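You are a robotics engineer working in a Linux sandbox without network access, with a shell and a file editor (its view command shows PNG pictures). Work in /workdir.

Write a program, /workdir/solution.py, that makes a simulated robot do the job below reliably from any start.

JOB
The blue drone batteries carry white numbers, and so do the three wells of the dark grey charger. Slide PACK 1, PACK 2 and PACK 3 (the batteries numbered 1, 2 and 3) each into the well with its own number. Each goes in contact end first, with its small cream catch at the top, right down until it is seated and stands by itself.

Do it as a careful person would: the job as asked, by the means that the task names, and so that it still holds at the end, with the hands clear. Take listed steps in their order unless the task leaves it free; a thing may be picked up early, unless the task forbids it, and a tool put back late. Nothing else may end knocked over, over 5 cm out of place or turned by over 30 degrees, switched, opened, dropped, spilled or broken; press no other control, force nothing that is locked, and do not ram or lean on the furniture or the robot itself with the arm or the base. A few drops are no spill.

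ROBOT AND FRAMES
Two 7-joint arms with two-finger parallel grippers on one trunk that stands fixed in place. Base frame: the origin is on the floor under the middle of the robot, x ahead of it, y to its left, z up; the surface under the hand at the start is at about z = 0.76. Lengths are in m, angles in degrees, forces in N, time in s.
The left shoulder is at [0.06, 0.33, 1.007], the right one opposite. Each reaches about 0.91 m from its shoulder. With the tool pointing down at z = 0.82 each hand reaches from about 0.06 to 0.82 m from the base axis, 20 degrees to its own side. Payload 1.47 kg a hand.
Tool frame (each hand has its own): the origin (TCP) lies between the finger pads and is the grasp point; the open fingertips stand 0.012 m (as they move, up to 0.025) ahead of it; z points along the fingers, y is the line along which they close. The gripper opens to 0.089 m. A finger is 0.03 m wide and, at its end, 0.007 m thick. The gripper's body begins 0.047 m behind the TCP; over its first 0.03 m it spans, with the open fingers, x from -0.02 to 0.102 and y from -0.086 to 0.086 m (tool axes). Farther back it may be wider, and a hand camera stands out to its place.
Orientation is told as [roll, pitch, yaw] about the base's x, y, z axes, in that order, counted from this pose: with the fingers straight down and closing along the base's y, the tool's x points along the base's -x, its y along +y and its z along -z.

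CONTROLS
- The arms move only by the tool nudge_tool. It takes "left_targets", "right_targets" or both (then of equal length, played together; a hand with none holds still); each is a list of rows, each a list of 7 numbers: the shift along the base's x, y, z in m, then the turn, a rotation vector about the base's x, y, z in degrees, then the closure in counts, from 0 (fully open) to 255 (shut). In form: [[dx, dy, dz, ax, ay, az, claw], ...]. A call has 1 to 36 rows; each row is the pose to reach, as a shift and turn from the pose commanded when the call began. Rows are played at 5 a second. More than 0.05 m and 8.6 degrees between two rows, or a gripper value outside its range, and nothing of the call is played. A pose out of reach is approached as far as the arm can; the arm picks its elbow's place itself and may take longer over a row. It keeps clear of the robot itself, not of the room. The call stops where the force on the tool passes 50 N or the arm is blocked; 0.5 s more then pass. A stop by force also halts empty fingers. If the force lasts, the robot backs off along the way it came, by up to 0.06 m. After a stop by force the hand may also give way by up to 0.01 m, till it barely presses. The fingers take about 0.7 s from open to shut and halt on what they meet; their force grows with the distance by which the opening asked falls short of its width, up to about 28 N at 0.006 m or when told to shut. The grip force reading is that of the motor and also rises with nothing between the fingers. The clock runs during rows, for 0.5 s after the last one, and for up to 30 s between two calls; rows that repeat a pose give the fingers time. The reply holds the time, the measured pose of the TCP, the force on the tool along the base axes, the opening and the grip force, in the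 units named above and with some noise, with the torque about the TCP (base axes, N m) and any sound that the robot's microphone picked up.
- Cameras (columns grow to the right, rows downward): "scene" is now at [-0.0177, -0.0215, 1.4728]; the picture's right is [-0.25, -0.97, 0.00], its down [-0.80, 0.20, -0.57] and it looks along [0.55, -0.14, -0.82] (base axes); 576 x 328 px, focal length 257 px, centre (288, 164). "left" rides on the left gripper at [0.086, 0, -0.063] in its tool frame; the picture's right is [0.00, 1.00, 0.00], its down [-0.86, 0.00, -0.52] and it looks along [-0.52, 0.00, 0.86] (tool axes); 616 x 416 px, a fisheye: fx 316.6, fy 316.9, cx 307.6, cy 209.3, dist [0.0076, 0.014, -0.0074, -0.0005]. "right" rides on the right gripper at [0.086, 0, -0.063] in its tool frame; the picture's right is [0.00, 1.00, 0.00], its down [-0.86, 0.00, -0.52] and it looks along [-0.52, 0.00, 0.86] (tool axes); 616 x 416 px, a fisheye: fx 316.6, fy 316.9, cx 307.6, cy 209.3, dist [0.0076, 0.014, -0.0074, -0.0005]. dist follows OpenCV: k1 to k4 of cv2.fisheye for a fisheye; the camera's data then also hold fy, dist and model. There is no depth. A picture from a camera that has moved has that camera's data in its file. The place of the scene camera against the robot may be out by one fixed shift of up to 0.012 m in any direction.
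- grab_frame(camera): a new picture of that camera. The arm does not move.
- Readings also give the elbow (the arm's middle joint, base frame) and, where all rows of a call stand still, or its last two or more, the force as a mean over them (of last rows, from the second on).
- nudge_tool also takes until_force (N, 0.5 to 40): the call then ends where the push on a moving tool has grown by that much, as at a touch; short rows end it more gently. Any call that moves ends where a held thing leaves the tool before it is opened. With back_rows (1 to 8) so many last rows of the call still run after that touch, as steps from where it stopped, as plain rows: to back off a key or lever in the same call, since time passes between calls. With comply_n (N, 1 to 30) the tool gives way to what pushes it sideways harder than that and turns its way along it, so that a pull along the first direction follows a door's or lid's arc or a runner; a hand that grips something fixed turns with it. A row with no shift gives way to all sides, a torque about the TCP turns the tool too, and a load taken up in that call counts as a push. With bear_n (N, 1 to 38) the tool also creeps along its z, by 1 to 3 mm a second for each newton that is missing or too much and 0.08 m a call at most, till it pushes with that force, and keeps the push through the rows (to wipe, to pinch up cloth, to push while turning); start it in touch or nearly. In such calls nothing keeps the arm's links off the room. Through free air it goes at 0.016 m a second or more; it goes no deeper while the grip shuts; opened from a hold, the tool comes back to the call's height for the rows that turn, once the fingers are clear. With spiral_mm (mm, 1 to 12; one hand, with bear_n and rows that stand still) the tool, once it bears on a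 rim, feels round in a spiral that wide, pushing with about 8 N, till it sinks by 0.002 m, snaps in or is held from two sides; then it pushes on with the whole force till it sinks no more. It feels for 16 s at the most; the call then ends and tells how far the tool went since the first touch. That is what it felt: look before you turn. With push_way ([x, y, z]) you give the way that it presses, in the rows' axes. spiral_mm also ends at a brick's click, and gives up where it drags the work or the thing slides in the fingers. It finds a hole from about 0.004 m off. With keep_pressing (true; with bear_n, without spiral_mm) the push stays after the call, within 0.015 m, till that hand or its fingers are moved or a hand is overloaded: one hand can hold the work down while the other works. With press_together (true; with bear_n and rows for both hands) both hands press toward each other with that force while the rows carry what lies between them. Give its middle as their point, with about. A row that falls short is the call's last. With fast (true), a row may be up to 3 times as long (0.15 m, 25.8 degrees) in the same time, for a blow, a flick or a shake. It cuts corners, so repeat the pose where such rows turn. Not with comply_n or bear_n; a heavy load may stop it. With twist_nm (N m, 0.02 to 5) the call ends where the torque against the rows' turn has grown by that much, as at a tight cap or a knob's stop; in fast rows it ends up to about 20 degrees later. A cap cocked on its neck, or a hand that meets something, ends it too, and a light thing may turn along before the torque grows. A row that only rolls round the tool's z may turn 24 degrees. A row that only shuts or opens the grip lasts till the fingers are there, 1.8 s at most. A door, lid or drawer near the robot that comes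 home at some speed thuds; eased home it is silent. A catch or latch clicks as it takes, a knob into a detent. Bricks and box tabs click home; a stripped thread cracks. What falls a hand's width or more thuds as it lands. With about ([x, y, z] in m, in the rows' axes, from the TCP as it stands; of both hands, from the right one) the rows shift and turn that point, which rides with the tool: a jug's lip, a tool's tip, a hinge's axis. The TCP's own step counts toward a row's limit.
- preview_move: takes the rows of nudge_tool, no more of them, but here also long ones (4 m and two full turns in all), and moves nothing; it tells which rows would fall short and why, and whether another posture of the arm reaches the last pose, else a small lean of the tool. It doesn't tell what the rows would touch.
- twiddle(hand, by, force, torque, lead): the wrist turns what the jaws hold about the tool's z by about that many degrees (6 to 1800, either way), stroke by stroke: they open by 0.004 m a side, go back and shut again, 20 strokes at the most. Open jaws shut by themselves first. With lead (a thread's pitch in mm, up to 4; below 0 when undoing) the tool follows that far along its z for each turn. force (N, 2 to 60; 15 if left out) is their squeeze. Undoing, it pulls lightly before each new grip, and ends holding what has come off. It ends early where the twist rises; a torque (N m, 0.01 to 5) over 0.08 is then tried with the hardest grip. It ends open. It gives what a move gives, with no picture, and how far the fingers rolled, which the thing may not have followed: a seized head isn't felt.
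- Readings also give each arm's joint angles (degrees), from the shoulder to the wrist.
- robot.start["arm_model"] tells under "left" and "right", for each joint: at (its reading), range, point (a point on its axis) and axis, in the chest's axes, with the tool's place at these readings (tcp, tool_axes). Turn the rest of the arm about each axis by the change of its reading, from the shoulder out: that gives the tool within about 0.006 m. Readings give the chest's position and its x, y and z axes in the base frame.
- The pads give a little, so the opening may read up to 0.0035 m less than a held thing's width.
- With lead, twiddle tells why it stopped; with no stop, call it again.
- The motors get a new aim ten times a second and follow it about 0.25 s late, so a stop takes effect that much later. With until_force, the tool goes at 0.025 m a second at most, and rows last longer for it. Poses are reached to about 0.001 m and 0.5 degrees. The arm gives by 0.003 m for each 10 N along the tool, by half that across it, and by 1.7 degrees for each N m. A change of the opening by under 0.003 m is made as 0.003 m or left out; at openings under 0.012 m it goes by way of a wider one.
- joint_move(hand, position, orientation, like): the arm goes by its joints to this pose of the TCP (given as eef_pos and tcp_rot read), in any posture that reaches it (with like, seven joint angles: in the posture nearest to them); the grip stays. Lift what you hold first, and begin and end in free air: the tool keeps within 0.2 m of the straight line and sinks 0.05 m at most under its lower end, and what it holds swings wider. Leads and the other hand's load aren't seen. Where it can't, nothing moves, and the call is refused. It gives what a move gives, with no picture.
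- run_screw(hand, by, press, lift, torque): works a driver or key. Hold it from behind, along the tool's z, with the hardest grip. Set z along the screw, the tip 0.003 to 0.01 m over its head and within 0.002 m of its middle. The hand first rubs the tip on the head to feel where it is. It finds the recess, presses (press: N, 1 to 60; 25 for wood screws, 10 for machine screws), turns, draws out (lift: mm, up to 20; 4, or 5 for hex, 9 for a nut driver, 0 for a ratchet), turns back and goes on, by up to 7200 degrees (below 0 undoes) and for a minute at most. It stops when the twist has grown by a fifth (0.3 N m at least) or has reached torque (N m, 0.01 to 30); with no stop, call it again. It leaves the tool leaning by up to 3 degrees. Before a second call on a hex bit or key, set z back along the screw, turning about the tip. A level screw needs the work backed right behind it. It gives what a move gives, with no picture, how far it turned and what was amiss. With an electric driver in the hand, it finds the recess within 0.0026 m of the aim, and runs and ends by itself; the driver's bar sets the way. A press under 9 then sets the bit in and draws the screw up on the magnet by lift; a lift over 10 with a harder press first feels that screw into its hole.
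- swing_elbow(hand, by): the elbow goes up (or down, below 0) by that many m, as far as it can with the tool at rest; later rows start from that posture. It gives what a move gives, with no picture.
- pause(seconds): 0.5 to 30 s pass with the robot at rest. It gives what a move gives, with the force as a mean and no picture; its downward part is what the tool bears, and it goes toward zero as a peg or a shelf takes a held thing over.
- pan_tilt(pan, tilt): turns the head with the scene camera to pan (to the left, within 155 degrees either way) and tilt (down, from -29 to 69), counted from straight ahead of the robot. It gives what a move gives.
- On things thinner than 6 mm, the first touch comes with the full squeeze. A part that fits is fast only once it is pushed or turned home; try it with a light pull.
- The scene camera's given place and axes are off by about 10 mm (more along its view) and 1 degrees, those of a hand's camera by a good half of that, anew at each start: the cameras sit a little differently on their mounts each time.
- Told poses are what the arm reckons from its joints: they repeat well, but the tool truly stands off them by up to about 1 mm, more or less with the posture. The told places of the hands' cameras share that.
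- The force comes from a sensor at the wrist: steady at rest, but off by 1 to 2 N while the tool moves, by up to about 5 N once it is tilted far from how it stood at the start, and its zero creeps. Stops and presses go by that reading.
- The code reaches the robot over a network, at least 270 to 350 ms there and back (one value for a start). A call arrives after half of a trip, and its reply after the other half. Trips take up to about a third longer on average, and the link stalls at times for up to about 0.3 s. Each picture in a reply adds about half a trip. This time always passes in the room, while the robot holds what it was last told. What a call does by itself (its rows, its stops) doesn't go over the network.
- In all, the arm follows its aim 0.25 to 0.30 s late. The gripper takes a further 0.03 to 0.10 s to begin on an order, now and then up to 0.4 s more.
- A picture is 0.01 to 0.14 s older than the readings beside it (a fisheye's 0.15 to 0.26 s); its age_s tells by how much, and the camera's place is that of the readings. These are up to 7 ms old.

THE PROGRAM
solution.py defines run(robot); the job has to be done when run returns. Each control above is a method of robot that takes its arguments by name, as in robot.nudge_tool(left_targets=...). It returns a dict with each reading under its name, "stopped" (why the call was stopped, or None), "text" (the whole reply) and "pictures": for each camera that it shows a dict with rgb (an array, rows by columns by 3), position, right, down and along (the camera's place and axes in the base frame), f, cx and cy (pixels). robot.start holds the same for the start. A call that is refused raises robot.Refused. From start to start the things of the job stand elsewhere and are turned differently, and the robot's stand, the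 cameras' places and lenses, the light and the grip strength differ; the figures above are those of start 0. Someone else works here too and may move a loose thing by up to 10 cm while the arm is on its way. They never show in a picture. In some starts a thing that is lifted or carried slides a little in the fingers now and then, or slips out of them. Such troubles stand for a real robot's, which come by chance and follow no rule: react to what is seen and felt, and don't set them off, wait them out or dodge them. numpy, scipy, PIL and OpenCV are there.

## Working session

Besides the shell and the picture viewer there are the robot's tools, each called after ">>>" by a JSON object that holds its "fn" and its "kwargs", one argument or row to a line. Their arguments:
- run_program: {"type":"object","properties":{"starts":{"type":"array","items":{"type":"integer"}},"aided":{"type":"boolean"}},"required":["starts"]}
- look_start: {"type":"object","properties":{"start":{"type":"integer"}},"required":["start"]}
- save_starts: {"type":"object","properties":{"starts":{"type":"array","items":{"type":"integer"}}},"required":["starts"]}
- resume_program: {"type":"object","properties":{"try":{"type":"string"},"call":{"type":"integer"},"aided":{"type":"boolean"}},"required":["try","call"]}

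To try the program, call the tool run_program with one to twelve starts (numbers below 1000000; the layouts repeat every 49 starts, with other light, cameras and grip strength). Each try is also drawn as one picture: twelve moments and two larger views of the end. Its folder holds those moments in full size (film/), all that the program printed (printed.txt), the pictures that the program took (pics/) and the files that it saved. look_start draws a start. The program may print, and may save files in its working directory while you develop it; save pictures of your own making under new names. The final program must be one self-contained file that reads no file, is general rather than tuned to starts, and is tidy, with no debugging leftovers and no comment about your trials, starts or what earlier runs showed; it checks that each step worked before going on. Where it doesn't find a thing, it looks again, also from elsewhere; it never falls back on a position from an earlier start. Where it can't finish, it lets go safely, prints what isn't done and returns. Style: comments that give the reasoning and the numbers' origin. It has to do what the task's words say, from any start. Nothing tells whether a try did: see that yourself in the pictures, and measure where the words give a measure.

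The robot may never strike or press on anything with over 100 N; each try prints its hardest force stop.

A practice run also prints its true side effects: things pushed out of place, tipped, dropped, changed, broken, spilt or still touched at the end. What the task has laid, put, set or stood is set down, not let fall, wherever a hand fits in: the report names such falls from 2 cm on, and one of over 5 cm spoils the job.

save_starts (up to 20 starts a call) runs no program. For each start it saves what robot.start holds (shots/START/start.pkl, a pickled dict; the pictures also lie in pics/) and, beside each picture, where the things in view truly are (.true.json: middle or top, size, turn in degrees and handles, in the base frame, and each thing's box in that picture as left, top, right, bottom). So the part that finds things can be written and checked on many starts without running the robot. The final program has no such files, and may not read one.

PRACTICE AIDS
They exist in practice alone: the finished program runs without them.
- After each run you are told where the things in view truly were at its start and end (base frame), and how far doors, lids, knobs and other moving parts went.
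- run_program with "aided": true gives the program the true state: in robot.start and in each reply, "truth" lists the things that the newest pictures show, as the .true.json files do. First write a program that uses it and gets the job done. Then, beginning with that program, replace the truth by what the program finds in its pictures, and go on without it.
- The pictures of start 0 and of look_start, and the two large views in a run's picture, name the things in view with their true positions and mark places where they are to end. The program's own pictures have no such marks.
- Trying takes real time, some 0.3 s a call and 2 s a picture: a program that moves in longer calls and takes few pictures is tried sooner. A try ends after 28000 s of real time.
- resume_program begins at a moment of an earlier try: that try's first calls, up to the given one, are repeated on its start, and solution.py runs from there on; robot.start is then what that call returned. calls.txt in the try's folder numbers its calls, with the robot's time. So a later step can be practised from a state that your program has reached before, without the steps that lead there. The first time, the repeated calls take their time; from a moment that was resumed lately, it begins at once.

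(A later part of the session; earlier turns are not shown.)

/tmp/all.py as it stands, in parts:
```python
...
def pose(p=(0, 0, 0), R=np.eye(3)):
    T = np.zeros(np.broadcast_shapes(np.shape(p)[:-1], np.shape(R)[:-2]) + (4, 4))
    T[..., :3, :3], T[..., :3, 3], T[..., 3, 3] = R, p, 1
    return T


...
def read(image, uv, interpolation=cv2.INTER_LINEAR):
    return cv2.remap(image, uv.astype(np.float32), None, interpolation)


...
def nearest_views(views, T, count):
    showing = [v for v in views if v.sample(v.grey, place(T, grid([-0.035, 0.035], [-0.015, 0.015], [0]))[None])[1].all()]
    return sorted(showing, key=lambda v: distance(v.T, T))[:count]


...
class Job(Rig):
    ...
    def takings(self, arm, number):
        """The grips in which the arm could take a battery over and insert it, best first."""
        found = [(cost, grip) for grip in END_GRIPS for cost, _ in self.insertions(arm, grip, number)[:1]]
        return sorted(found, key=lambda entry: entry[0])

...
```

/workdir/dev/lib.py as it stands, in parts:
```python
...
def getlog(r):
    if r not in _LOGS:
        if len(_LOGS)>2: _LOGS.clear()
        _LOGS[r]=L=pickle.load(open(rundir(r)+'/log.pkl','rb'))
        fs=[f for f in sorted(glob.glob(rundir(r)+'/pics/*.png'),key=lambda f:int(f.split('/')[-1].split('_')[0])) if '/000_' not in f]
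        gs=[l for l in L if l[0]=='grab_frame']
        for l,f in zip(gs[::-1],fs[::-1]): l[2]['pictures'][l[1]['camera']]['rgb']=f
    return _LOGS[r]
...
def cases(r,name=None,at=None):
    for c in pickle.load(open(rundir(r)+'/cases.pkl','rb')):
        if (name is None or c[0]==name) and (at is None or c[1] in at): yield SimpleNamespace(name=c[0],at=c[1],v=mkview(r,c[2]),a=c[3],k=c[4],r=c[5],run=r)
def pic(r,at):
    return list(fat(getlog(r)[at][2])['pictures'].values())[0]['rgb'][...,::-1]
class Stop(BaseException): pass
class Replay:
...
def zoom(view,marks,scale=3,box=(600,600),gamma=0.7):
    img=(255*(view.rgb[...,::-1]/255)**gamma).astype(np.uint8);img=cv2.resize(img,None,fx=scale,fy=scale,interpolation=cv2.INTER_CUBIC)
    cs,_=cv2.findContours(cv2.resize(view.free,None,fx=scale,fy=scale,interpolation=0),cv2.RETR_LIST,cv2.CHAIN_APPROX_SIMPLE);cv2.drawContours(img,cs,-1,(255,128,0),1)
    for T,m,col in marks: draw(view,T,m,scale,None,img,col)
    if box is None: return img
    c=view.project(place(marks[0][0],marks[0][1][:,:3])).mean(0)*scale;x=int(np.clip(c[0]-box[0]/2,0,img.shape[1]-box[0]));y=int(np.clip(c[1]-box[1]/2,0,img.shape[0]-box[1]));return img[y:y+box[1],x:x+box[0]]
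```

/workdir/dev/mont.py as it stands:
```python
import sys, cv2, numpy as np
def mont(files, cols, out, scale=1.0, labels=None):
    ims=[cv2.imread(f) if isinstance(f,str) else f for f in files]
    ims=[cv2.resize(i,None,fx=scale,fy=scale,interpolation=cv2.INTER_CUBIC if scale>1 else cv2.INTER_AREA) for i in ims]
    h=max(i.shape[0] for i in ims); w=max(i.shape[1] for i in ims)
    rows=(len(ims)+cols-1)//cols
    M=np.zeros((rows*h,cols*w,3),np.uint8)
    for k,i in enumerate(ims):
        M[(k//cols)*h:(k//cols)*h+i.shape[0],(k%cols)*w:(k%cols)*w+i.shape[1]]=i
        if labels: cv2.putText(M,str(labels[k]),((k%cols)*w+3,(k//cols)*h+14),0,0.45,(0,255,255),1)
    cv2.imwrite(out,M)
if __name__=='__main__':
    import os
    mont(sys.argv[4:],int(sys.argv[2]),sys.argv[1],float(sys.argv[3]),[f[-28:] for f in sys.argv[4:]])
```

```bash
cd /workdir; cat > dev/show.sh <<'E'
#!/bin/bash
# show.sh run start [from to]
grep -v "chfit 0.[6-9]\|chfit 1.0\|lowered True\|grasp .* True\|meeting.*(\|calib\|] charger ((\|wells {\|posture off\|held [a-z]*  0\.[6-9]\|pregrasp 0.[789]\|between 0.[6-9]\|stands . True" /workdir/runs/$(printf %03d $1)_start$2/dev.txt | awk -v a=${3:-0} -v b=${4:-9999} '{n=substr($0,2,3)+0; if(n>=a&&n<=b)print}' | sed 's/  */ /g; s/-0\. /0 /g; s/ takings.*} / /; s/stop: nudge_tool/stop/; s/the force on the tool changed by as much a.*\[\[/until [[/' | cut -c1-${W:-190}
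E
chmod +x dev/show.sh; for s in 39 7 3; do echo == $s; dev/show.sh 13 $s 40 | head -28; done
```

```text
== 39
[ 45 68] packs (0.533,-0.058,-95.9,up1 s0.89 #4 0.95+0.21) (0.409,-0.137,119.2,up1 s0.89 #3 0.90+0.03) (0.768,0.296,176.1,up1 s0.89 #3 0.86+0.04)
[ 53 91] inspected right [ 0.793 -0.069] eye [-0.02 0.01 0.18] 2.0 s
[ 60 103] inspected right [ 0.409 -0.137] eye [0.02 0. 0.18] 2.0 s
[ 60 103] packs (0.527,-0.060,-96.1,up1 s0.91 #4 0.96+0.28) (0.405,-0.137,119.1,up1 s0.84 #3 0.94+0.16)
[ 68 119] inspected left [0.768 0.296] eye [0.01 0.02 0.18] 1.9 s
[ 68 119] packs (0.765,0.296,176.1,up1 s0.87 #2 0.96+0.18)
[ 68 119] SETBACK battery 1 is not where it was looked for
[110 178] packs (0.531,-0.058,-96.1,up1 s0.90 #4 0.92+0.19) (0.408,-0.136,119.1,up1 s0.86 #3 0.91+0.07) (0.767,0.296,175.9,up1 s0.87 #3 0.84+0.03)
[117 194] inspected left [0.767 0.296] eye [0.01 0.02 0.18] 1.8 s
[117 194] packs (0.766,0.295,176.2,up1 s0.72 #2 0.95+0.16)
[125 206] inspected left [ 0.408 -0.136] eye [0.02 0. 0.18] 1.9 s
[125 206] packs (0.529,-0.060,-95.8,up1 s0.92 #4 0.96+0.31) (0.407,-0.137,119.3,up1 s0.90 #3 0.96+0.19)
[125 206] SETBACK battery 1 is not where it was looked for
[172 270] packs (0.532,-0.058,-96.1,up1 s0.92 #4 0.96+0.22) (0.768,0.296,175.9,up1 s0.89 #3 0.86+0.07) (0.408,-0.136,118.9,up1 s0.85 #3 0.89+0.05)
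[179 286] inspected right [ 0.408 -0.136] eye [0.02 0. 0.18] 2.0 s
[179 286] packs (0.528,-0.059,-96.2,up1 s0.91 #4 0.95+0.27) (0.406,-0.136,119.1,up1 s0.86 #3 0.94+0.15)
[187 302] inspected left [0.768 0.296] eye [0.01 0.02 0.18] 1.9 s
[187 302] packs (0.766,0.295,176.1,up1 s0.73 #2 0.94+0.16)
[187 302] SETBACK battery 1 is not where it was looked for
[229 363] packs (0.532,-0.058,-96.2,up1 s0.91 #4 0.93+0.23) (0.408,-0.135,119.0,up1 s0.81 #3 0.92+0.09) (0.768,0.297,176.0,up1 s0.66 #4 0.79+0.06)
[236 377] inspected right [ 0.408 -0.135] eye [0.02 0. 0.18] 1.8 s
[236 377] packs (0.528,-0.060,-96.1,up1 s0.93 #4 0.95+0.26) (0.406,-0.136,119.2,up1 s0.87 #3 0.95+0.18)
[244 392] inspected left [0.768 0.297] eye [0.01 0.02 0.18] 1.7 s
[244 392] packs (0.765,0.296,176.1,up1 s0.74 #2 0.95+0.17)
[244 392] SETBACK battery 1 is not where it was looked for
[285 448] packs (0.531,-0.059,-96.4,up1 s0.91 #4 0.95+0.22) (0.767,0.296,176.0,up1 s0.90 #4 0.84+0.00) (0.408,-0.136,119.0,up1 s0.84 #3 0.90+0.04)
[292 464] inspected left [0.767 0.296] eye [0.01 0.02 0.18] 1.9 s
[292 464] packs (0.766,0.295,176.1,up1 s0.73 #2 0.95+0.17)
== 7
[ 47 66] packs (0.870,-0.034,84.0,up1 s0.92 #4 0.96+0.23) (0.902,-0.233,-146.7,up1 s0.84 #3 0.81+0.01) (0.474,-0.554,177.9,up1 s0.80 #2 0.80+0.01) (0.767,-0.576,150.9,up1 s0.74 #3 0.85+0.05)
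[ 55 86] inspected right [ 0.61 -0.026] eye [ 0.02 -0.01 0.18] 2.0 s
[ 63 99] inspected right [ 0.767 -0.576] eye [0.02 0.01 0.18] 1.8 s
[ 63 99] packs (0.767,-0.578,150.7,up1 s0.71 #1 0.96+0.22)
[ 63 99] plan 1 right cost 22.6 fin 6.0 open 0.0490 p[12.2 0 22.7] z[-0.5 0. -0.87] x[-0.87 0 0.5 ] gap -9.6 0.4 s
[ 70 119] grasp right False 0.0424
[ 72 123] SETBACK the fingers did not get round battery 1
[ 81 134] inspected right [ 0.767 -0.578] eye [0.02 0.01 0.18] 1.7 s
[ 81 134] packs
[ 88 145] inspected right [ 0.767 -0.578] eye [0.02 0.01 0.23] 1.8 s
[ 88 145] packs
[ 95 156] inspected right [ 0.474 -0.554] eye [0.01 0.02 0.18] 2.0 s
[ 95 156] packs (0.473,-0.556,178.1,up1 s0.79 #2 0.95+0.19)
[103 171] inspected right [ 0.902 -0.233] eye [-0.05 0.02 0.23] 1.8 s
[103 171] packs (0.901,-0.238,-146.5,up1 s0.88 #3 0.94+0.16) (0.869,-0.038,84.2,up1 s0.86 #4 0.96+0.30)
[103 171] SETBACK battery 1 is not where it was looked for
[148 234] packs (0.869,-0.036,84.1,up1 s0.92 #4 0.95+0.24) (0.901,-0.235,-146.6,up1 s0.83 #3 0.88+0.11) (0.475,-0.553,178.2,up1 s0.80 #2 0.80+0.00)
[155 249] inspected right [ 0.475 -0.553] eye [0.01 0.02 0.18] 1.9 s
[155 249] packs (0.475,-0.556,177.9,up1 s0.78 #2 0.94+0.18)
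[163 262] inspected right [ 0.901 -0.235] eye [-0.05 0.04 0.23] 1.9 s
[163 262] packs (0.903,-0.238,-146.5,up1 s0.86 #3 0.95+0.17)
[170 274] inspected right [ 0.869 -0.036] eye [-0.02 -0.01 0.18] 1.8 s
[170 274] packs (0.870,-0.038,84.2,up1 s0.92 #4 0.97+0.36) (0.903,-0.234,-146.5,up1 s0.67 #3 0.42+0.05)
[170 274] SETBACK battery 1 is not where it was looked for
[220 345] packs (0.871,-0.035,83.9,up1 s0.92 #4 0.93+0.20) (0.476,-0.553,177.9,up1 s0.86 #2 0.84+0.00) (0.902,-0.234,-146.5,up1 s0.79 #4 0.77+0.00) (0.767,-0.580,151.9,up1 s0.67 #3 0.85+0.03
[227 360] inspected right [ 0.767 -0.58 ] eye [0.02 0.01 0.18] 1.7 s
[227 360] packs
[234 371] inspected right [ 0.476 -0.553] eye [0.01 0.02 0.18] 1.9 s
== 3
[ 46 64] packs (0.532,-0.259,-96.0,up1 s0.93 #4 0.96+0.25) (0.705,0.372,-119.7,up1 s0.91 #3 0.90+0.07) (0.364,-0.238,90.5,up1 s0.87 #3 0.90+0.05) (0.930,0.256,-1.9,up1 s0.87 #2 0.79+0.01)
[ 53 83] inspected right [ 0.792 -0.27 ] eye [-0.02 0.01 0.18] 1.9 s
[ 60 94] inspected right [ 0.364 -0.238] eye [ 0.02 -0.01 0.18] 2.1 s
[ 60 94] packs (0.361,-0.239,90.6,up1 s0.83 #3 0.96+0.19)
[ 68 109] inspected left [0.705 0.372] eye [-0.01 0.01 0.18] 1.9 s
[ 68 109] packs (0.703,0.372,-119.2,up1 s0.60 #1 0.94+0.19)
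[ 68 109] plan 1 left cost 7.6 fin 6.0 open 0.0880 p[ 0. 4. 16.9] z[0 0. -1.] x[0. 1. 0.] gap 4.1 0.2 s
[ 78 149] held left SLID 0.67 0.89 [([2.3, 3. , 2.3]), ([ 0.2, -0.1, 0.1])]
[ 79 152] stop row 6 (left hand): the held thing left the tool; the commanded p [[-0.2, -0.3, 0.6], [0.8, 1.3, 1.0]]
[ 80 153] SETBACK the battery left the left hand
[ 88 162] inspected left [0.605 0.44 ] eye [-0.01 -0.02 0.23] 1.9 s
[ 88 162] packs (0.617,0.469,-125.5,up1 s0.78 #1 0.93+0.14)
[ 88 162] plan 1 left cost 6.9 fin 6.0 open 0.0490 p[16. 0. 23.9] z[0 0 -1.] x[ 1. 0 -0.] gap 2.9 0.3 s
[100 212] stop row 9 (left hand): until [[0.1, 0.4, -0.3], [1.3, 1.3, 0.5]]
[103 217] laid down [0.44 0.44] -112.2 23.3 s
[111 225] inspected left [0.44 0.44] eye [-0.01 0.01 0.18] 2.1 s
[111 225] packs (0.440,0.441,-112.3,up1 s0.79 #1 0.93+0.22)
[111 225] plan 1 left cost 4.5 fin 3.4 open 0.0490 p[-22.3 0 21.5] z[ 0.26 0. -0.97] x[-0.97 0. -0.26] gap 3.0 0.7 s
[133 269] insert 1 right p[35. 0. 5.2] z[-0.87 0. -0.5 ] x[-0.5 0. 0.87] 1.9
[136 273] REFUSED joint_move it found no way there; nothing moved
[144 289] stop row 15 (right hand): until [[-0.7, 0.2, -0.7], [0.7, 1.5, 1.2]]
[159 310] inspected left [0.93 0.256] eye [-0.05 -0.02 0.18] 1.9 s
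[159 310] packs (0.927,0.256,-2.2,up1 s0.72 #2 0.94+0.18)
[159 310] plan 2 left cost 12.5 fin 6.0 open 0.0490 p[-5.3 0. 24.4] z[ 0.71 0 -0.71] x[0.71 0. 0.71] gap 1.0 0.3 s
[167 327] SETBACK the fingers did not get round battery 2
[175 335] inspected left [0.927 0.256] eye [-0.05 -0.02 0.18] 1.6 s
[175 335] packs (0.927,0.256,-2.2,up1 s0.73 #2 0.93+0.18)
[175 335] plan 2 left cost 15.6 fin 3.4 open 0.0490 p[-25.3 0. 24.4] z[ 0.71 0 -0.71] x[0.71 0. 0.71] gap -4.9 0.2 s
```

```bash
cd /workdir; cat > /tmp/d1.py <<'E'
exec(open('/workdir/dev/lib.py').read())
c=next(cases('013_start39','find_packs'));T=pose([.612,.425,.78]);vs=nearest_views(c.v,T,2)
def crop(v,T,s=3,b=(616,416)): return zoom(v,[(T,np.zeros((1,9)),(0,0,255))],s,b,.8)
ims=[crop(vs[0],T),pic('013_start7',63),pic('013_start7',66),pic('013_start7',69),pic('013_start7',81),pic('013_start3',68),pic('013_start3',159),pic('013_start3',162) ,pic('013_start3',165)]
mont(ims,3,'v/a.png')
E
grep -n "grab" runs/013_start7/calls.txt | sed -n 20,28p | tr '\n' ' '; grep "grab" runs/013_start3/calls.txt | awk '$1>155&&$1<170' | tr '\n' ' '; python - <<'E'
import re
s=open('/workdir/dev/lib.py').read()
s=s.replace('''def pic(r,at):
''','''def pic(r,at):
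    while getlog(r)[at][0]!='grab_frame': at-=1
''')
open('/workdir/dev/lib.py','w').write(s)
E
python /tmp/d1.py
```

```text
59:59 95.4 s grab_frame 61:61 97.5 s grab_frame 63:63 99.5 s grab_frame 66:66 107.0 s grab_frame 69:69 113.1 s grab_frame 77:77 130.3 s grab_frame 79:79 132.5 s grab_frame 81:81 134.5 s grab_frame 84:84 141.4 s grab_frame 156 308.6 s grab_frame 158 310.5 s grab_frame 161 317.3 s grab_frame 164 323.4 s grab_frame 
```

View /workdir/v/a.png

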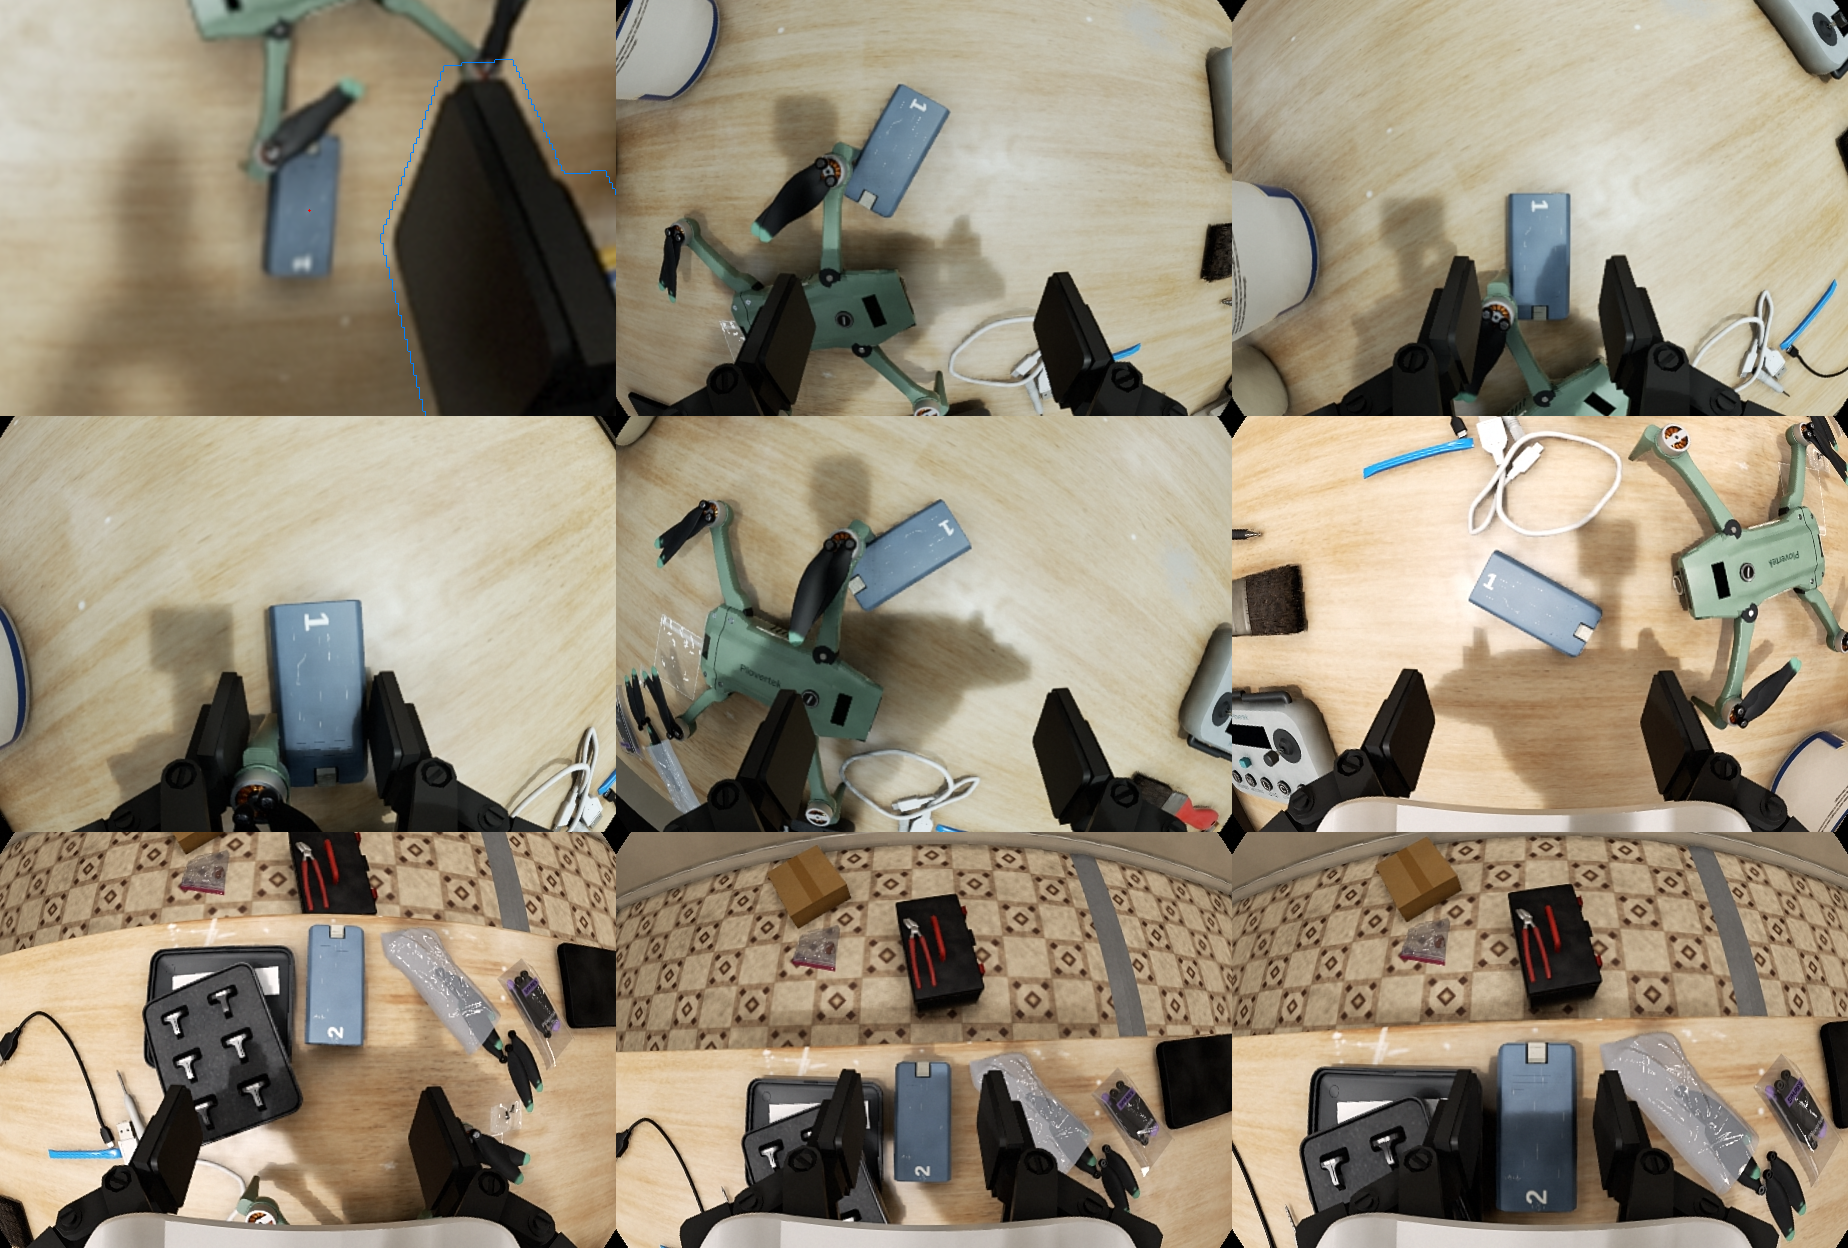

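```bash
cd /workdir && ls && wc -l parts/* && cat parts/p1* parts/p2* parts/p3*
```

```text
__pycache__
dev
parts
pics
runs
shots
solution.py
start0
v
  112 parts/p1_base.py
  157 parts/p2_view.py
  143 parts/p3_calib.py
  155 parts/p4_map.py
  321 parts/p5_things.py
  159 parts/p6_arm.py
  249 parts/p7_rig.py
   93 parts/p8_grips.py
  396 parts/p9_job.py
 1785 total
"""Stand the drone batteries 1, 2 and 3 in the charger wells that carry the same numbers.

A battery lies flat but has to go in upright, held by the sides of its catch end. One hand
cannot get that grip off the table, so one hand picks it up by the contact half and passes it
to the other, which inserts it. Where the table is too crowded or the reach too short for
that, the battery is first laid down at a better place.

Before anything is touched the hand cameras photograph the table in stereo pairs. These
calibrate the cameras, show the batteries and the charger, and carve out the free space in
which all moves are planned. Each thing is measured again just before a hand goes for it.

Lengths are in m, forces in N, angles in radians unless named as degrees. A pose is a 4 x 4
matrix, in the base frame unless said otherwise.
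"""
import copy
import itertools
from types import SimpleNamespace

import cv2
import numpy as np
from numpy.linalg import inv, norm
from scipy import ndimage
from scipy.linalg import block_diag
from scipy.sparse.csgraph import dijkstra
from scipy.spatial.distance import cdist
from scipy.spatial.transform import Rotation

rad, deg = np.radians, np.degrees
X, Y, Z = np.eye(3)
TABLE = 0.76  # height of the table top, from the description of the robot's stand


class Setback(Exception):
    """A step did not work out; the job goes on from what the hands then hold."""


class Blocked(Setback):
    """An arm met something that the map does not hold."""


class Dropped(Setback):
    def __init__(self, arm):
        super().__init__(f"the battery left the {arm.hand} hand")
        self.arm = arm


# ---------------------------------------------------------------- geometry

def unit(v):
    return v / (norm(v, axis=-1, keepdims=True) + 1e-12)


def turn(axis, angle):
    """Rotation about axis 0, 1 or 2; one matrix for each angle of an array."""
    i, j = (axis + 1) % 3, (axis + 2) % 3
    R = np.zeros(np.shape(angle) + (3, 3))
    R[..., axis, axis] = 1
    R[..., i, i] = R[..., j, j] = np.cos(angle)
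    R[..., j, i] = np.sin(angle)
    R[..., i, j] = -R[..., j, i]
    return R


def pose(p=(0, 0, 0), R=np.eye(3)):
    T = np.zeros(np.broadcast_shapes(np.shape(p)[:-1], np.shape(R)[:-2]) + (4, 4))
    T[..., :3, :3], T[..., :3, 3], T[..., 3, 3] = R, p, 1
    return T


def step(d):
    """The pose for a shift d[:3] and a rotation vector d[3:]."""
    d = np.asarray(d, float)
    return pose(d[..., :3], Rotation.from_rotvec(d[..., 3:]).as_matrix())


def axes(z, x):
    """The rotation whose third axis is z and whose first is as near to x as can be."""
    y = unit(np.cross(z, x))
    return np.column_stack([np.cross(y, unit(z)), y, unit(z)])


def place(T, points):
    """Points of a body at pose T (or at each of a stack of poses)."""
    return points @ np.swapaxes(T[..., :3, :3], -1, -2) + T[..., None, :3, 3]


def offset(A, B):
    """Shift and rotation vector that lead from pose A to pose B."""
    return B[:3, 3] - A[:3, 3], Rotation.from_matrix(B[:3, :3] @ A[:3, :3].T).as_rotvec()


def between(A, B, share):
    shift, spin = offset(A, B)
    return pose(A[:3, 3] + share * shift, Rotation.from_rotvec(share * spin).as_matrix() @ A[:3, :3])


def distance(A, B):
    return norm(A[:3, 3] - B[:3, 3])


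def raised(T, by):
    return pose(by * Z) @ T


def backed(T, by):
    """A tool pose drawn back along the fingers."""
    return T @ pose(-by * Z)


def grid(*values):
    return np.stack(np.meshgrid(*values, indexing="ij"), -1).reshape(-1, len(values))


# ---------------------------------------------------------------- pictures

# The hand camera in the tool frame, as the data sheet gives it; the true mount is measured.
MOUNT = pose([0.086, 0, -0.063], axes(np.array([-0.5195, 0, 0.8545]), Y))


def fingertip(opening):
    """How far the fingertips stand ahead of the TCP. They swing on links of 0.055 m, which
    gives the data sheet's 0.012 m when open and 0.025 m at the most."""
    return np.sqrt(0.055 ** 2 - (opening / 2 - 0.009) ** 2) - 0.0299


class View:
    """A hand camera's picture; T is the best estimate of the camera's pose."""

    def __init__(self, picture, hand, opening, error):
        self.hand, self.opening = hand, opening
        self.rgb = np.ascontiguousarray(picture["rgb"])
        self.grey = cv2.cvtColor(self.rgb, cv2.COLOR_RGB2GRAY).astype(np.float32)
        self.focal = np.array([picture["f"], picture["fy"]])
        self.centre = np.array([picture["cx"], picture["cy"]])
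        self.dist = picture["dist"]
        self.told = pose(picture["position"], axes(np.array(picture["along"]), picture["right"]))
        self.redness = self.rgb[..., 0].astype(np.float32) - self.rgb[..., 2]
        self.free = np.ones(self.grey.shape, np.uint8)  # the pixels that show the room
        self.correct(error)

    def correct(self, error):
        self.error = error
        self.T = self.told @ step(error)

    def mask_fingers(self, mount):
        """Keep only the pixels that the lens rim and the hand's own fingers leave free."""
        self.tool = self.T @ inv(mount)
        self.free = cv2.circle(np.zeros(self.grey.shape, np.uint8),
                               tuple(int(c) for c in self.centre), 335, 1, -1)
        half, tip = self.opening / 2, fingertip(self.opening)
        plate = grid([-0.016, 0.016], [half - 0.0005, half + 0.008], [tip + 0.001, tip - 0.045])
        thick = grid([-0.015, 0.015], [half, half + 0.0135], [tip - 0.016, tip - 0.045])
        links = np.r_[grid([-0.012, 0.016], [half + 0.002, half + 0.02], [tip - 0.039]),
                      grid([-0.012, 0.016], [half + 0.003, half + 0.04], [tip - 0.06, tip - 0.08])]
        for part, side in itertools.product((plate, thick, links), (1, -1)):
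            self.mask(place(self.tool, part * [1, side, 1]))

    def mask(self, corners):
        cv2.fillConvexPoly(self.free, cv2.convexHull(self.project(corners).astype(np.int32)), 0)

    def without(self, bodies):
        """The same view with some convex bodies, each given by its corners, masked out."""
        view = copy.copy(self)
        view.free = self.free.copy()
        for corners in bodies:
            view.mask(corners)
        return view

    def bend(self, angle):
        return angle * np.polyval([*self.dist[::-1], 1], angle * angle)

    def pixels(self, C):
        """Pixels of points in the camera's frame (OpenCV's fisheye model)."""
        r = np.hypot(C[..., 0], C[..., 1]) + 1e-12
        angle = np.minimum(np.arctan2(r, C[..., 2]), 1.4)
        return C[..., :2] * (self.bend(angle) / r)[..., None] * self.focal + self.centre

    def project(self, points):
        return self.pixels((points - self.T[:3, 3]) @ self.T[:3, :3])

    def bearing(self, points):
        return unit((points - self.T[:3, 3]) @ self.T[:3, :3])

    def sample(self, image, points):
        """The image's values at a 2-D array of points, and which of them are in sight."""
        uv = self.project(points)
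        return read(image, uv), read(self.free, uv, cv2.INTER_NEAREST) > 0


def read(image, uv, interpolation=cv2.INTER_LINEAR):
    return cv2.remap(image, uv.astype(np.float32), None, interpolation)


def plane(T, xs, ys):
    """A raster of points (rows along y, columns along x) in the x-y plane of pose T."""
    return place(T, grid(xs, ys, [0.0])).reshape(len(xs), len(ys), 3).swapaxes(0, 1)


def stretch(a, b, normal, count=12):
    """Points along an edge from a to b, as rows of point, normal and direction."""
    return np.c_[np.linspace(a, b, count + 2)[1:-1], np.tile(np.r_[normal, unit(np.subtract(b, a))], (count, 1))]


def rectangle(x0, x1, y0, y1, z, sign):
    """A rectangle's edges. Normals point to the darker side: sign is 1 if that is outside."""
    return np.r_[stretch((x0, y0, z), (x1, y0, z), -sign * Y), stretch((x0, y1, z), (x1, y1, z), sign * Y),
                 stretch((x0, y0, z), (x0, y1, z), -sign * X), stretch((x1, y0, z), (x1, y1, z), sign * X)]


def project_edges(view, T, edges):
    """The pixels of a body's edge points, and the edges' normals in the picture."""
    uv = view.project(place(T, edges[:, :3]))
    across, tangent = (unit(view.project(place(T, edges[:, :3] + 1e-4 * way)) - uv)
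                       for way in (edges[:, 3:6], edges[:, 6:]))
    return uv, unit(across - tangent * (across * tangent).sum(1, keepdims=True))


def edge_contrast(view, drawings, poses, width):
    """For each of some like poses, the share of a body's edge points across which the picture
    darkens as it should. drawings: (log image, edges); a step of 0.25 in the log counts as clear."""
    total = count = 0
    for image, edges in (drawing for drawing in drawings if len(drawing[1])):
        image = cv2.GaussianBlur(image, (0, 0), 0.5 * width)
        across = width * project_edges(view, poses[len(poses) // 2], edges)[1]
        uv = view.project(place(poses, edges[:, :3]))
        free = read(view.free, uv, cv2.INTER_NEAREST)
        total += (np.tanh((read(image, uv - across) - read(image, uv + across)) / 0.25) * free).sum(1)
        count += np.maximum(free.sum(1), len(edges) / 2)
    return total / count


def fit_edges(sights, start, spread, reach):
    """Move a body from pose start until its edges lie on those in the pictures.

    sights: (view, image, edges), the edges being points and normals in the body's own frame,
    with the image brighter behind the normal. spread: the expected error of
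    start (3 shifts, 3 turns, in the body's frame). reach: how far to search, in pixels.
    Blur lets bright areas grow a little; a seventh unknown takes that up.
    Returns the pose and the share of the edge points that found their edge."""
    x, prior = np.zeros(7), np.diag(1 / np.r_[spread, 0.3].clip(1e-7) ** 2)
    for width in np.geomspace(reach, 1.5, 7):
        T = start @ step(x[:6])
        along = np.arange(-np.ceil(2 * width) - 1, np.ceil(2 * width) + 1.1, 0.5)
        rows, misses, strengths = [], [], []
        for view, image, model in (sight for sight in sights if len(sight[2])):
            uv, across = project_edges(view, T, model)
            ray = uv[:, None] + across[:, None] * along[:, None]
            profile = read(image, ray, cv2.INTER_CUBIC)
            fall = -ndimage.gaussian_filter1d(profile, 1.2, axis=1, order=1)
            best = (fall * np.exp(-0.5 * (along / width) ** 2))[:, 1:-1].argmax(1) + 1
            a, b, c = (fall[np.arange(len(uv)), best + k] for k in (-1, 0, 1))
            peak = along[best] + np.clip(0.25 * (c - a) / np.maximum(2 * b - a - c, 1e-6), -0.5, 0.5)
            seen = (read(view.free, ray, cv2.INTER_NEAREST)[:, abs(along) < 2.1] > 0).all(1)
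            moved = view.project(place(start @ step(x[:6] + 1e-5 * np.eye(6)), model[:, :3]))
            rows.append(np.c_[(((moved - uv) * across).sum(-1) / 1e-5).T, np.ones(len(uv))][seen])
            misses.append(peak[seen] - x[6])
            strengths.append(b[seen])
        J, miss, strength = np.concatenate(rows), np.concatenate(misses), np.concatenate(strengths)
        if len(miss) < 12:
            return start, 0.0
        clear = np.clip(strength / max(np.median(strength), 1e-3), 0, 1) ** 2
        change = np.zeros(7)
        for _ in range(4):
            # Neighbouring points share their errors, so each counts as good to 0.7 px only.
            weight = clear / (1 + ((miss - J @ change) / (0.4 * width)) ** 2) ** 2 / 0.7 ** 2
            change = np.linalg.solve(J.T @ (weight[:, None] * J) + prior, J.T @ (weight * miss) - prior @ x)
        x += change
    return start @ step(x[:6]), np.mean((abs(miss - J @ change) < 0.8) & (clear > 0.1))


# ---------------------------------------------------------------- calibration

def track(views, pairs):
    """Follow corners from each view into its partners, on rasters of the table's plane, where
    they look alike from anywhere. Returns view, point and bearing of each observation."""
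    found, count = [], 0
    for i, partners in pairs.items():
        # 330 raster cells to one camera height keep about the picture's own resolution.
        cell, origin = (views[i].T[2, 3] - TABLE) / 330, pose([*views[i].T[:2, 3], TABLE])
        raster = plane(origin, *[(np.arange(560) - 280) * cell] * 2)

        def flattened(view):
            image, seen = view.sample(view.grey, raster)
            image = np.log(image + 12)
            image = cv2.GaussianBlur(image, (0, 0), 0.7) - cv2.GaussianBlur(image, (0, 0), 5)
            image /= np.sqrt(cv2.GaussianBlur(image * image, (0, 0), 7) + 0.02 ** 2)
            return (np.clip(128 + 50 * image, 0, 255).astype(np.uint8),
                    cv2.erode(seen.astype(np.uint8), np.ones((15, 15), np.uint8)))

        def note(k, at, good):
            points = place(origin, np.c_[(at[good] - 280) * cell, np.zeros(good.sum())])
            found.append((np.full(good.sum(), k), count + np.flatnonzero(good), views[k].bearing(points)))

        first, mask = flattened(views[i])
        corners = cv2.goodFeaturesToTrack(first, 300, 0.03, 12, mask=mask, blockSize=7)
        if corners is None:
            continue
        corners, used = corners[:, 0], np.zeros(len(corners), bool)
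        for j in partners:
            second, mask = flattened(views[j])
            there, ok, cost = cv2.calcOpticalFlowPyrLK(first, second, corners, None, winSize=(15, 15), maxLevel=2)
            back = cv2.calcOpticalFlowPyrLK(second, first, there, None, winSize=(15, 15), maxLevel=2)[0]
            good = (ok[:, 0] > 0) & (cost[:, 0] < 16) & (norm(back - corners, axis=1) < 0.3)
            good &= read(mask, there[None], cv2.INTER_NEAREST)[0] > 0
            note(j, there, good)
            used |= good
        note(i, corners, used)
        count += len(corners)
    view, point, bearing = (np.concatenate(column) for column in zip(*found))
    return view, np.unique(point, return_inverse=True)[1], bearing


def adjust(views, tracks, shared):
    """Bundle adjustment of the cameras' pose errors. Those of one hand have a common part of
    the size shared (m, rad); each view adds its own of 0.7 mm and 0.1 degrees, the arm's."""
    view, point, bearing = tracks
    same = np.array([[a.hand == b.hand for b in views] for a in views], float)
    prior = inv(np.kron(same, np.diag(np.repeat(shared, 3) ** 2))
                + np.kron(np.eye(len(views)), np.diag(np.repeat([0.0007, rad(0.1)], 3) ** 2)))
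    expected = np.concatenate([v.error for v in views])
    sideways = unit(np.cross(bearing, Y))
    across = np.stack([sideways, np.cross(bearing, sideways)], 1) * views[0].focal[0] / 0.3  # good to 0.3 px

    def total(index, count, terms):
        result = np.zeros((count,) + terms.shape[1:])
        np.add.at(result, index, terms)
        return result

    T = np.array([v.T for v in views])[view]
    ray = np.einsum("nij,nj->ni", T[:, :3, :3], bearing)
    points = np.zeros((point.max() + 1, 3))
    points[point] = T[:, :3, 3] + ray * ((TABLE - T[:, 2, 3]) / ray[:, 2])[:, None]
    for round_, tolerance in enumerate([20, 20, 10, 5, 3, 2, 1.5, 1.5, 1.5]):
        T = np.array([v.T for v in views])[view]
        local = np.einsum("nji,nj->ni", T[:, :3, :3], points[point] - T[:, :3, 3])
        length = norm(local, axis=1, keepdims=True)
        miss = np.einsum("nij,nj->ni", across, local / length)
        weight = 1 / np.sqrt(1 + (norm(miss, axis=1, keepdims=True) / tolerance) ** 2)
        J = (across - miss[:, :, None] * (local / length)[:, None]) * (weight / length)[:, None]
        miss *= weight
        by_view = np.concatenate([-J, np.cross(J, local[:, None])], 2).swapaxes(1, 2)
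        by_point = T[:, :3, :3] @ J.swapaxes(1, 2)
        freedom = inv(total(point, len(points), by_point @ by_point.swapaxes(1, 2)) + np.eye(3) / 0.1 ** 2)
        pull = total(point, len(points), np.einsum("nij,nj->ni", by_point, miss))
        if round_ >= 2:  # the points settle first; then they are eliminated (Schur complement)
            link = np.zeros((len(points), len(views), 6, 3))
            link[point, view] = by_view @ by_point.swapaxes(1, 2)
            link = link.reshape(len(points), -1, 3)
            errors = np.concatenate([v.error for v in views])
            stiffness = block_diag(*total(view, len(views), by_view @ by_view.swapaxes(1, 2))) + prior
            stiffness -= np.tensordot(link @ freedom, link, ([0, 2], [0, 2]))
            slope = total(view, len(views), np.einsum("nij,nj->ni", by_view, miss)).ravel()
            slope += prior @ (errors - expected) - np.einsum("nij,nj->i", link @ freedom, pull)
            change = -np.linalg.solve(stiffness, slope)
            pull += np.einsum("nij,i->nj", link, change)
            for v, error in zip(views, (errors + change).reshape(-1, 6)):
                v.correct(error)
        points -= np.einsum("nij,nj->ni", freedom, pull)


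def finger_edges(opening):
    """The outline that the hand camera sees of both fingers, in the tool frame. A finger is
    0.03 m wide and 0.007 m thick, and its pad stands 0.001 m beyond the plate behind it."""
    pad, plate, tip = opening / 2 + 0.00015, opening / 2 + 0.007, fingertip(opening) - 0.0005
    one = np.r_[stretch((0.0152, plate - 0.004, tip), (0.0152, plate, tip), -Z),
                stretch((0.011, pad, tip + 0.001), (-0.012, pad, tip + 0.001), -Z),
                stretch((-0.0152, pad, tip - 0.004), (-0.0152, pad, tip - 0.03), Y),
                stretch((0.0152, plate, tip), (0.0152, plate, tip - 0.014), -Y)]
    return np.r_[one, one * np.tile([1, -1, 1], 3)]


def find_mount(views):
    """The camera's pose in the tool frame. Its turn is what the bundle adjustment found; its
    shift comes from the fingers, the only thing that stays sharp in the mean of all views."""
    view = copy.copy(views[0])
    view.free = np.ones_like(view.free)
    mount = MOUNT @ step(np.r_[0, 0, 0, np.mean([v.error[3:] for v in views], 0)])
    image = np.mean([v.grey for v in views], 0)
    edges, tool = finger_edges(view.opening), view.T @ inv(mount)
    # The mount is out by up to 0.01 m, more than an edge search spans: try shifts first.
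    shifts = grid(*[np.arange(-0.012, 0.0121, 0.001)] * 3)
    tools = tool @ pose(shifts)
    smooth = cv2.GaussianBlur(np.log(image + 20), (0, 0), 2)
    outer, inner = (read(smooth, view.project(place(tools, edges[::2, :3] + k * edges[::2, 3:6])))
                    for k in (-0.001, 0.001))
    tool = tools[(outer - inner).mean(1).argmax()]
    tool, _ = fit_edges([(view, image, edges)], tool, [0.003] * 3 + [0] * 3, 3)
    return inv(tool) @ view.T


def calibrate(views):
    """Correct the survey's views (taken in pairs). Returns each hand's mount and error."""
    near = {i: [j for j, b in enumerate(views) if j != i and distance(a.T, b.T) < 0.45]
            for i, a in enumerate(views) if i % 2 == 0}
    for view in views:
        view.mask_fingers(MOUNT)
        view.free = cv2.erode(view.free, np.ones((31, 31), np.uint8))  # the mount is not yet known
    tracks = track(views, near)
    groups = {hand: [v for v in views if v.hand == hand] for hand in {v.hand for v in views}}
    adjust(views, tracks, (0.005, rad(0.6)))  # the data sheet's size of the mount's error
    for group in groups.values():
        error = np.r_[(inv(MOUNT) @ find_mount(group))[:3, 3], np.mean([v.error[3:] for v in group], 0)]
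        for view in group:
            view.correct(error)
    adjust(views, tracks, (0.0007, rad(0.3)))
    result = {}
    for hand, group in groups.items():
        result[hand] = find_mount(group), np.mean([v.error for v in group], 0)
        for view in group:
            view.mask_fingers(result[hand][0])
    return result
```

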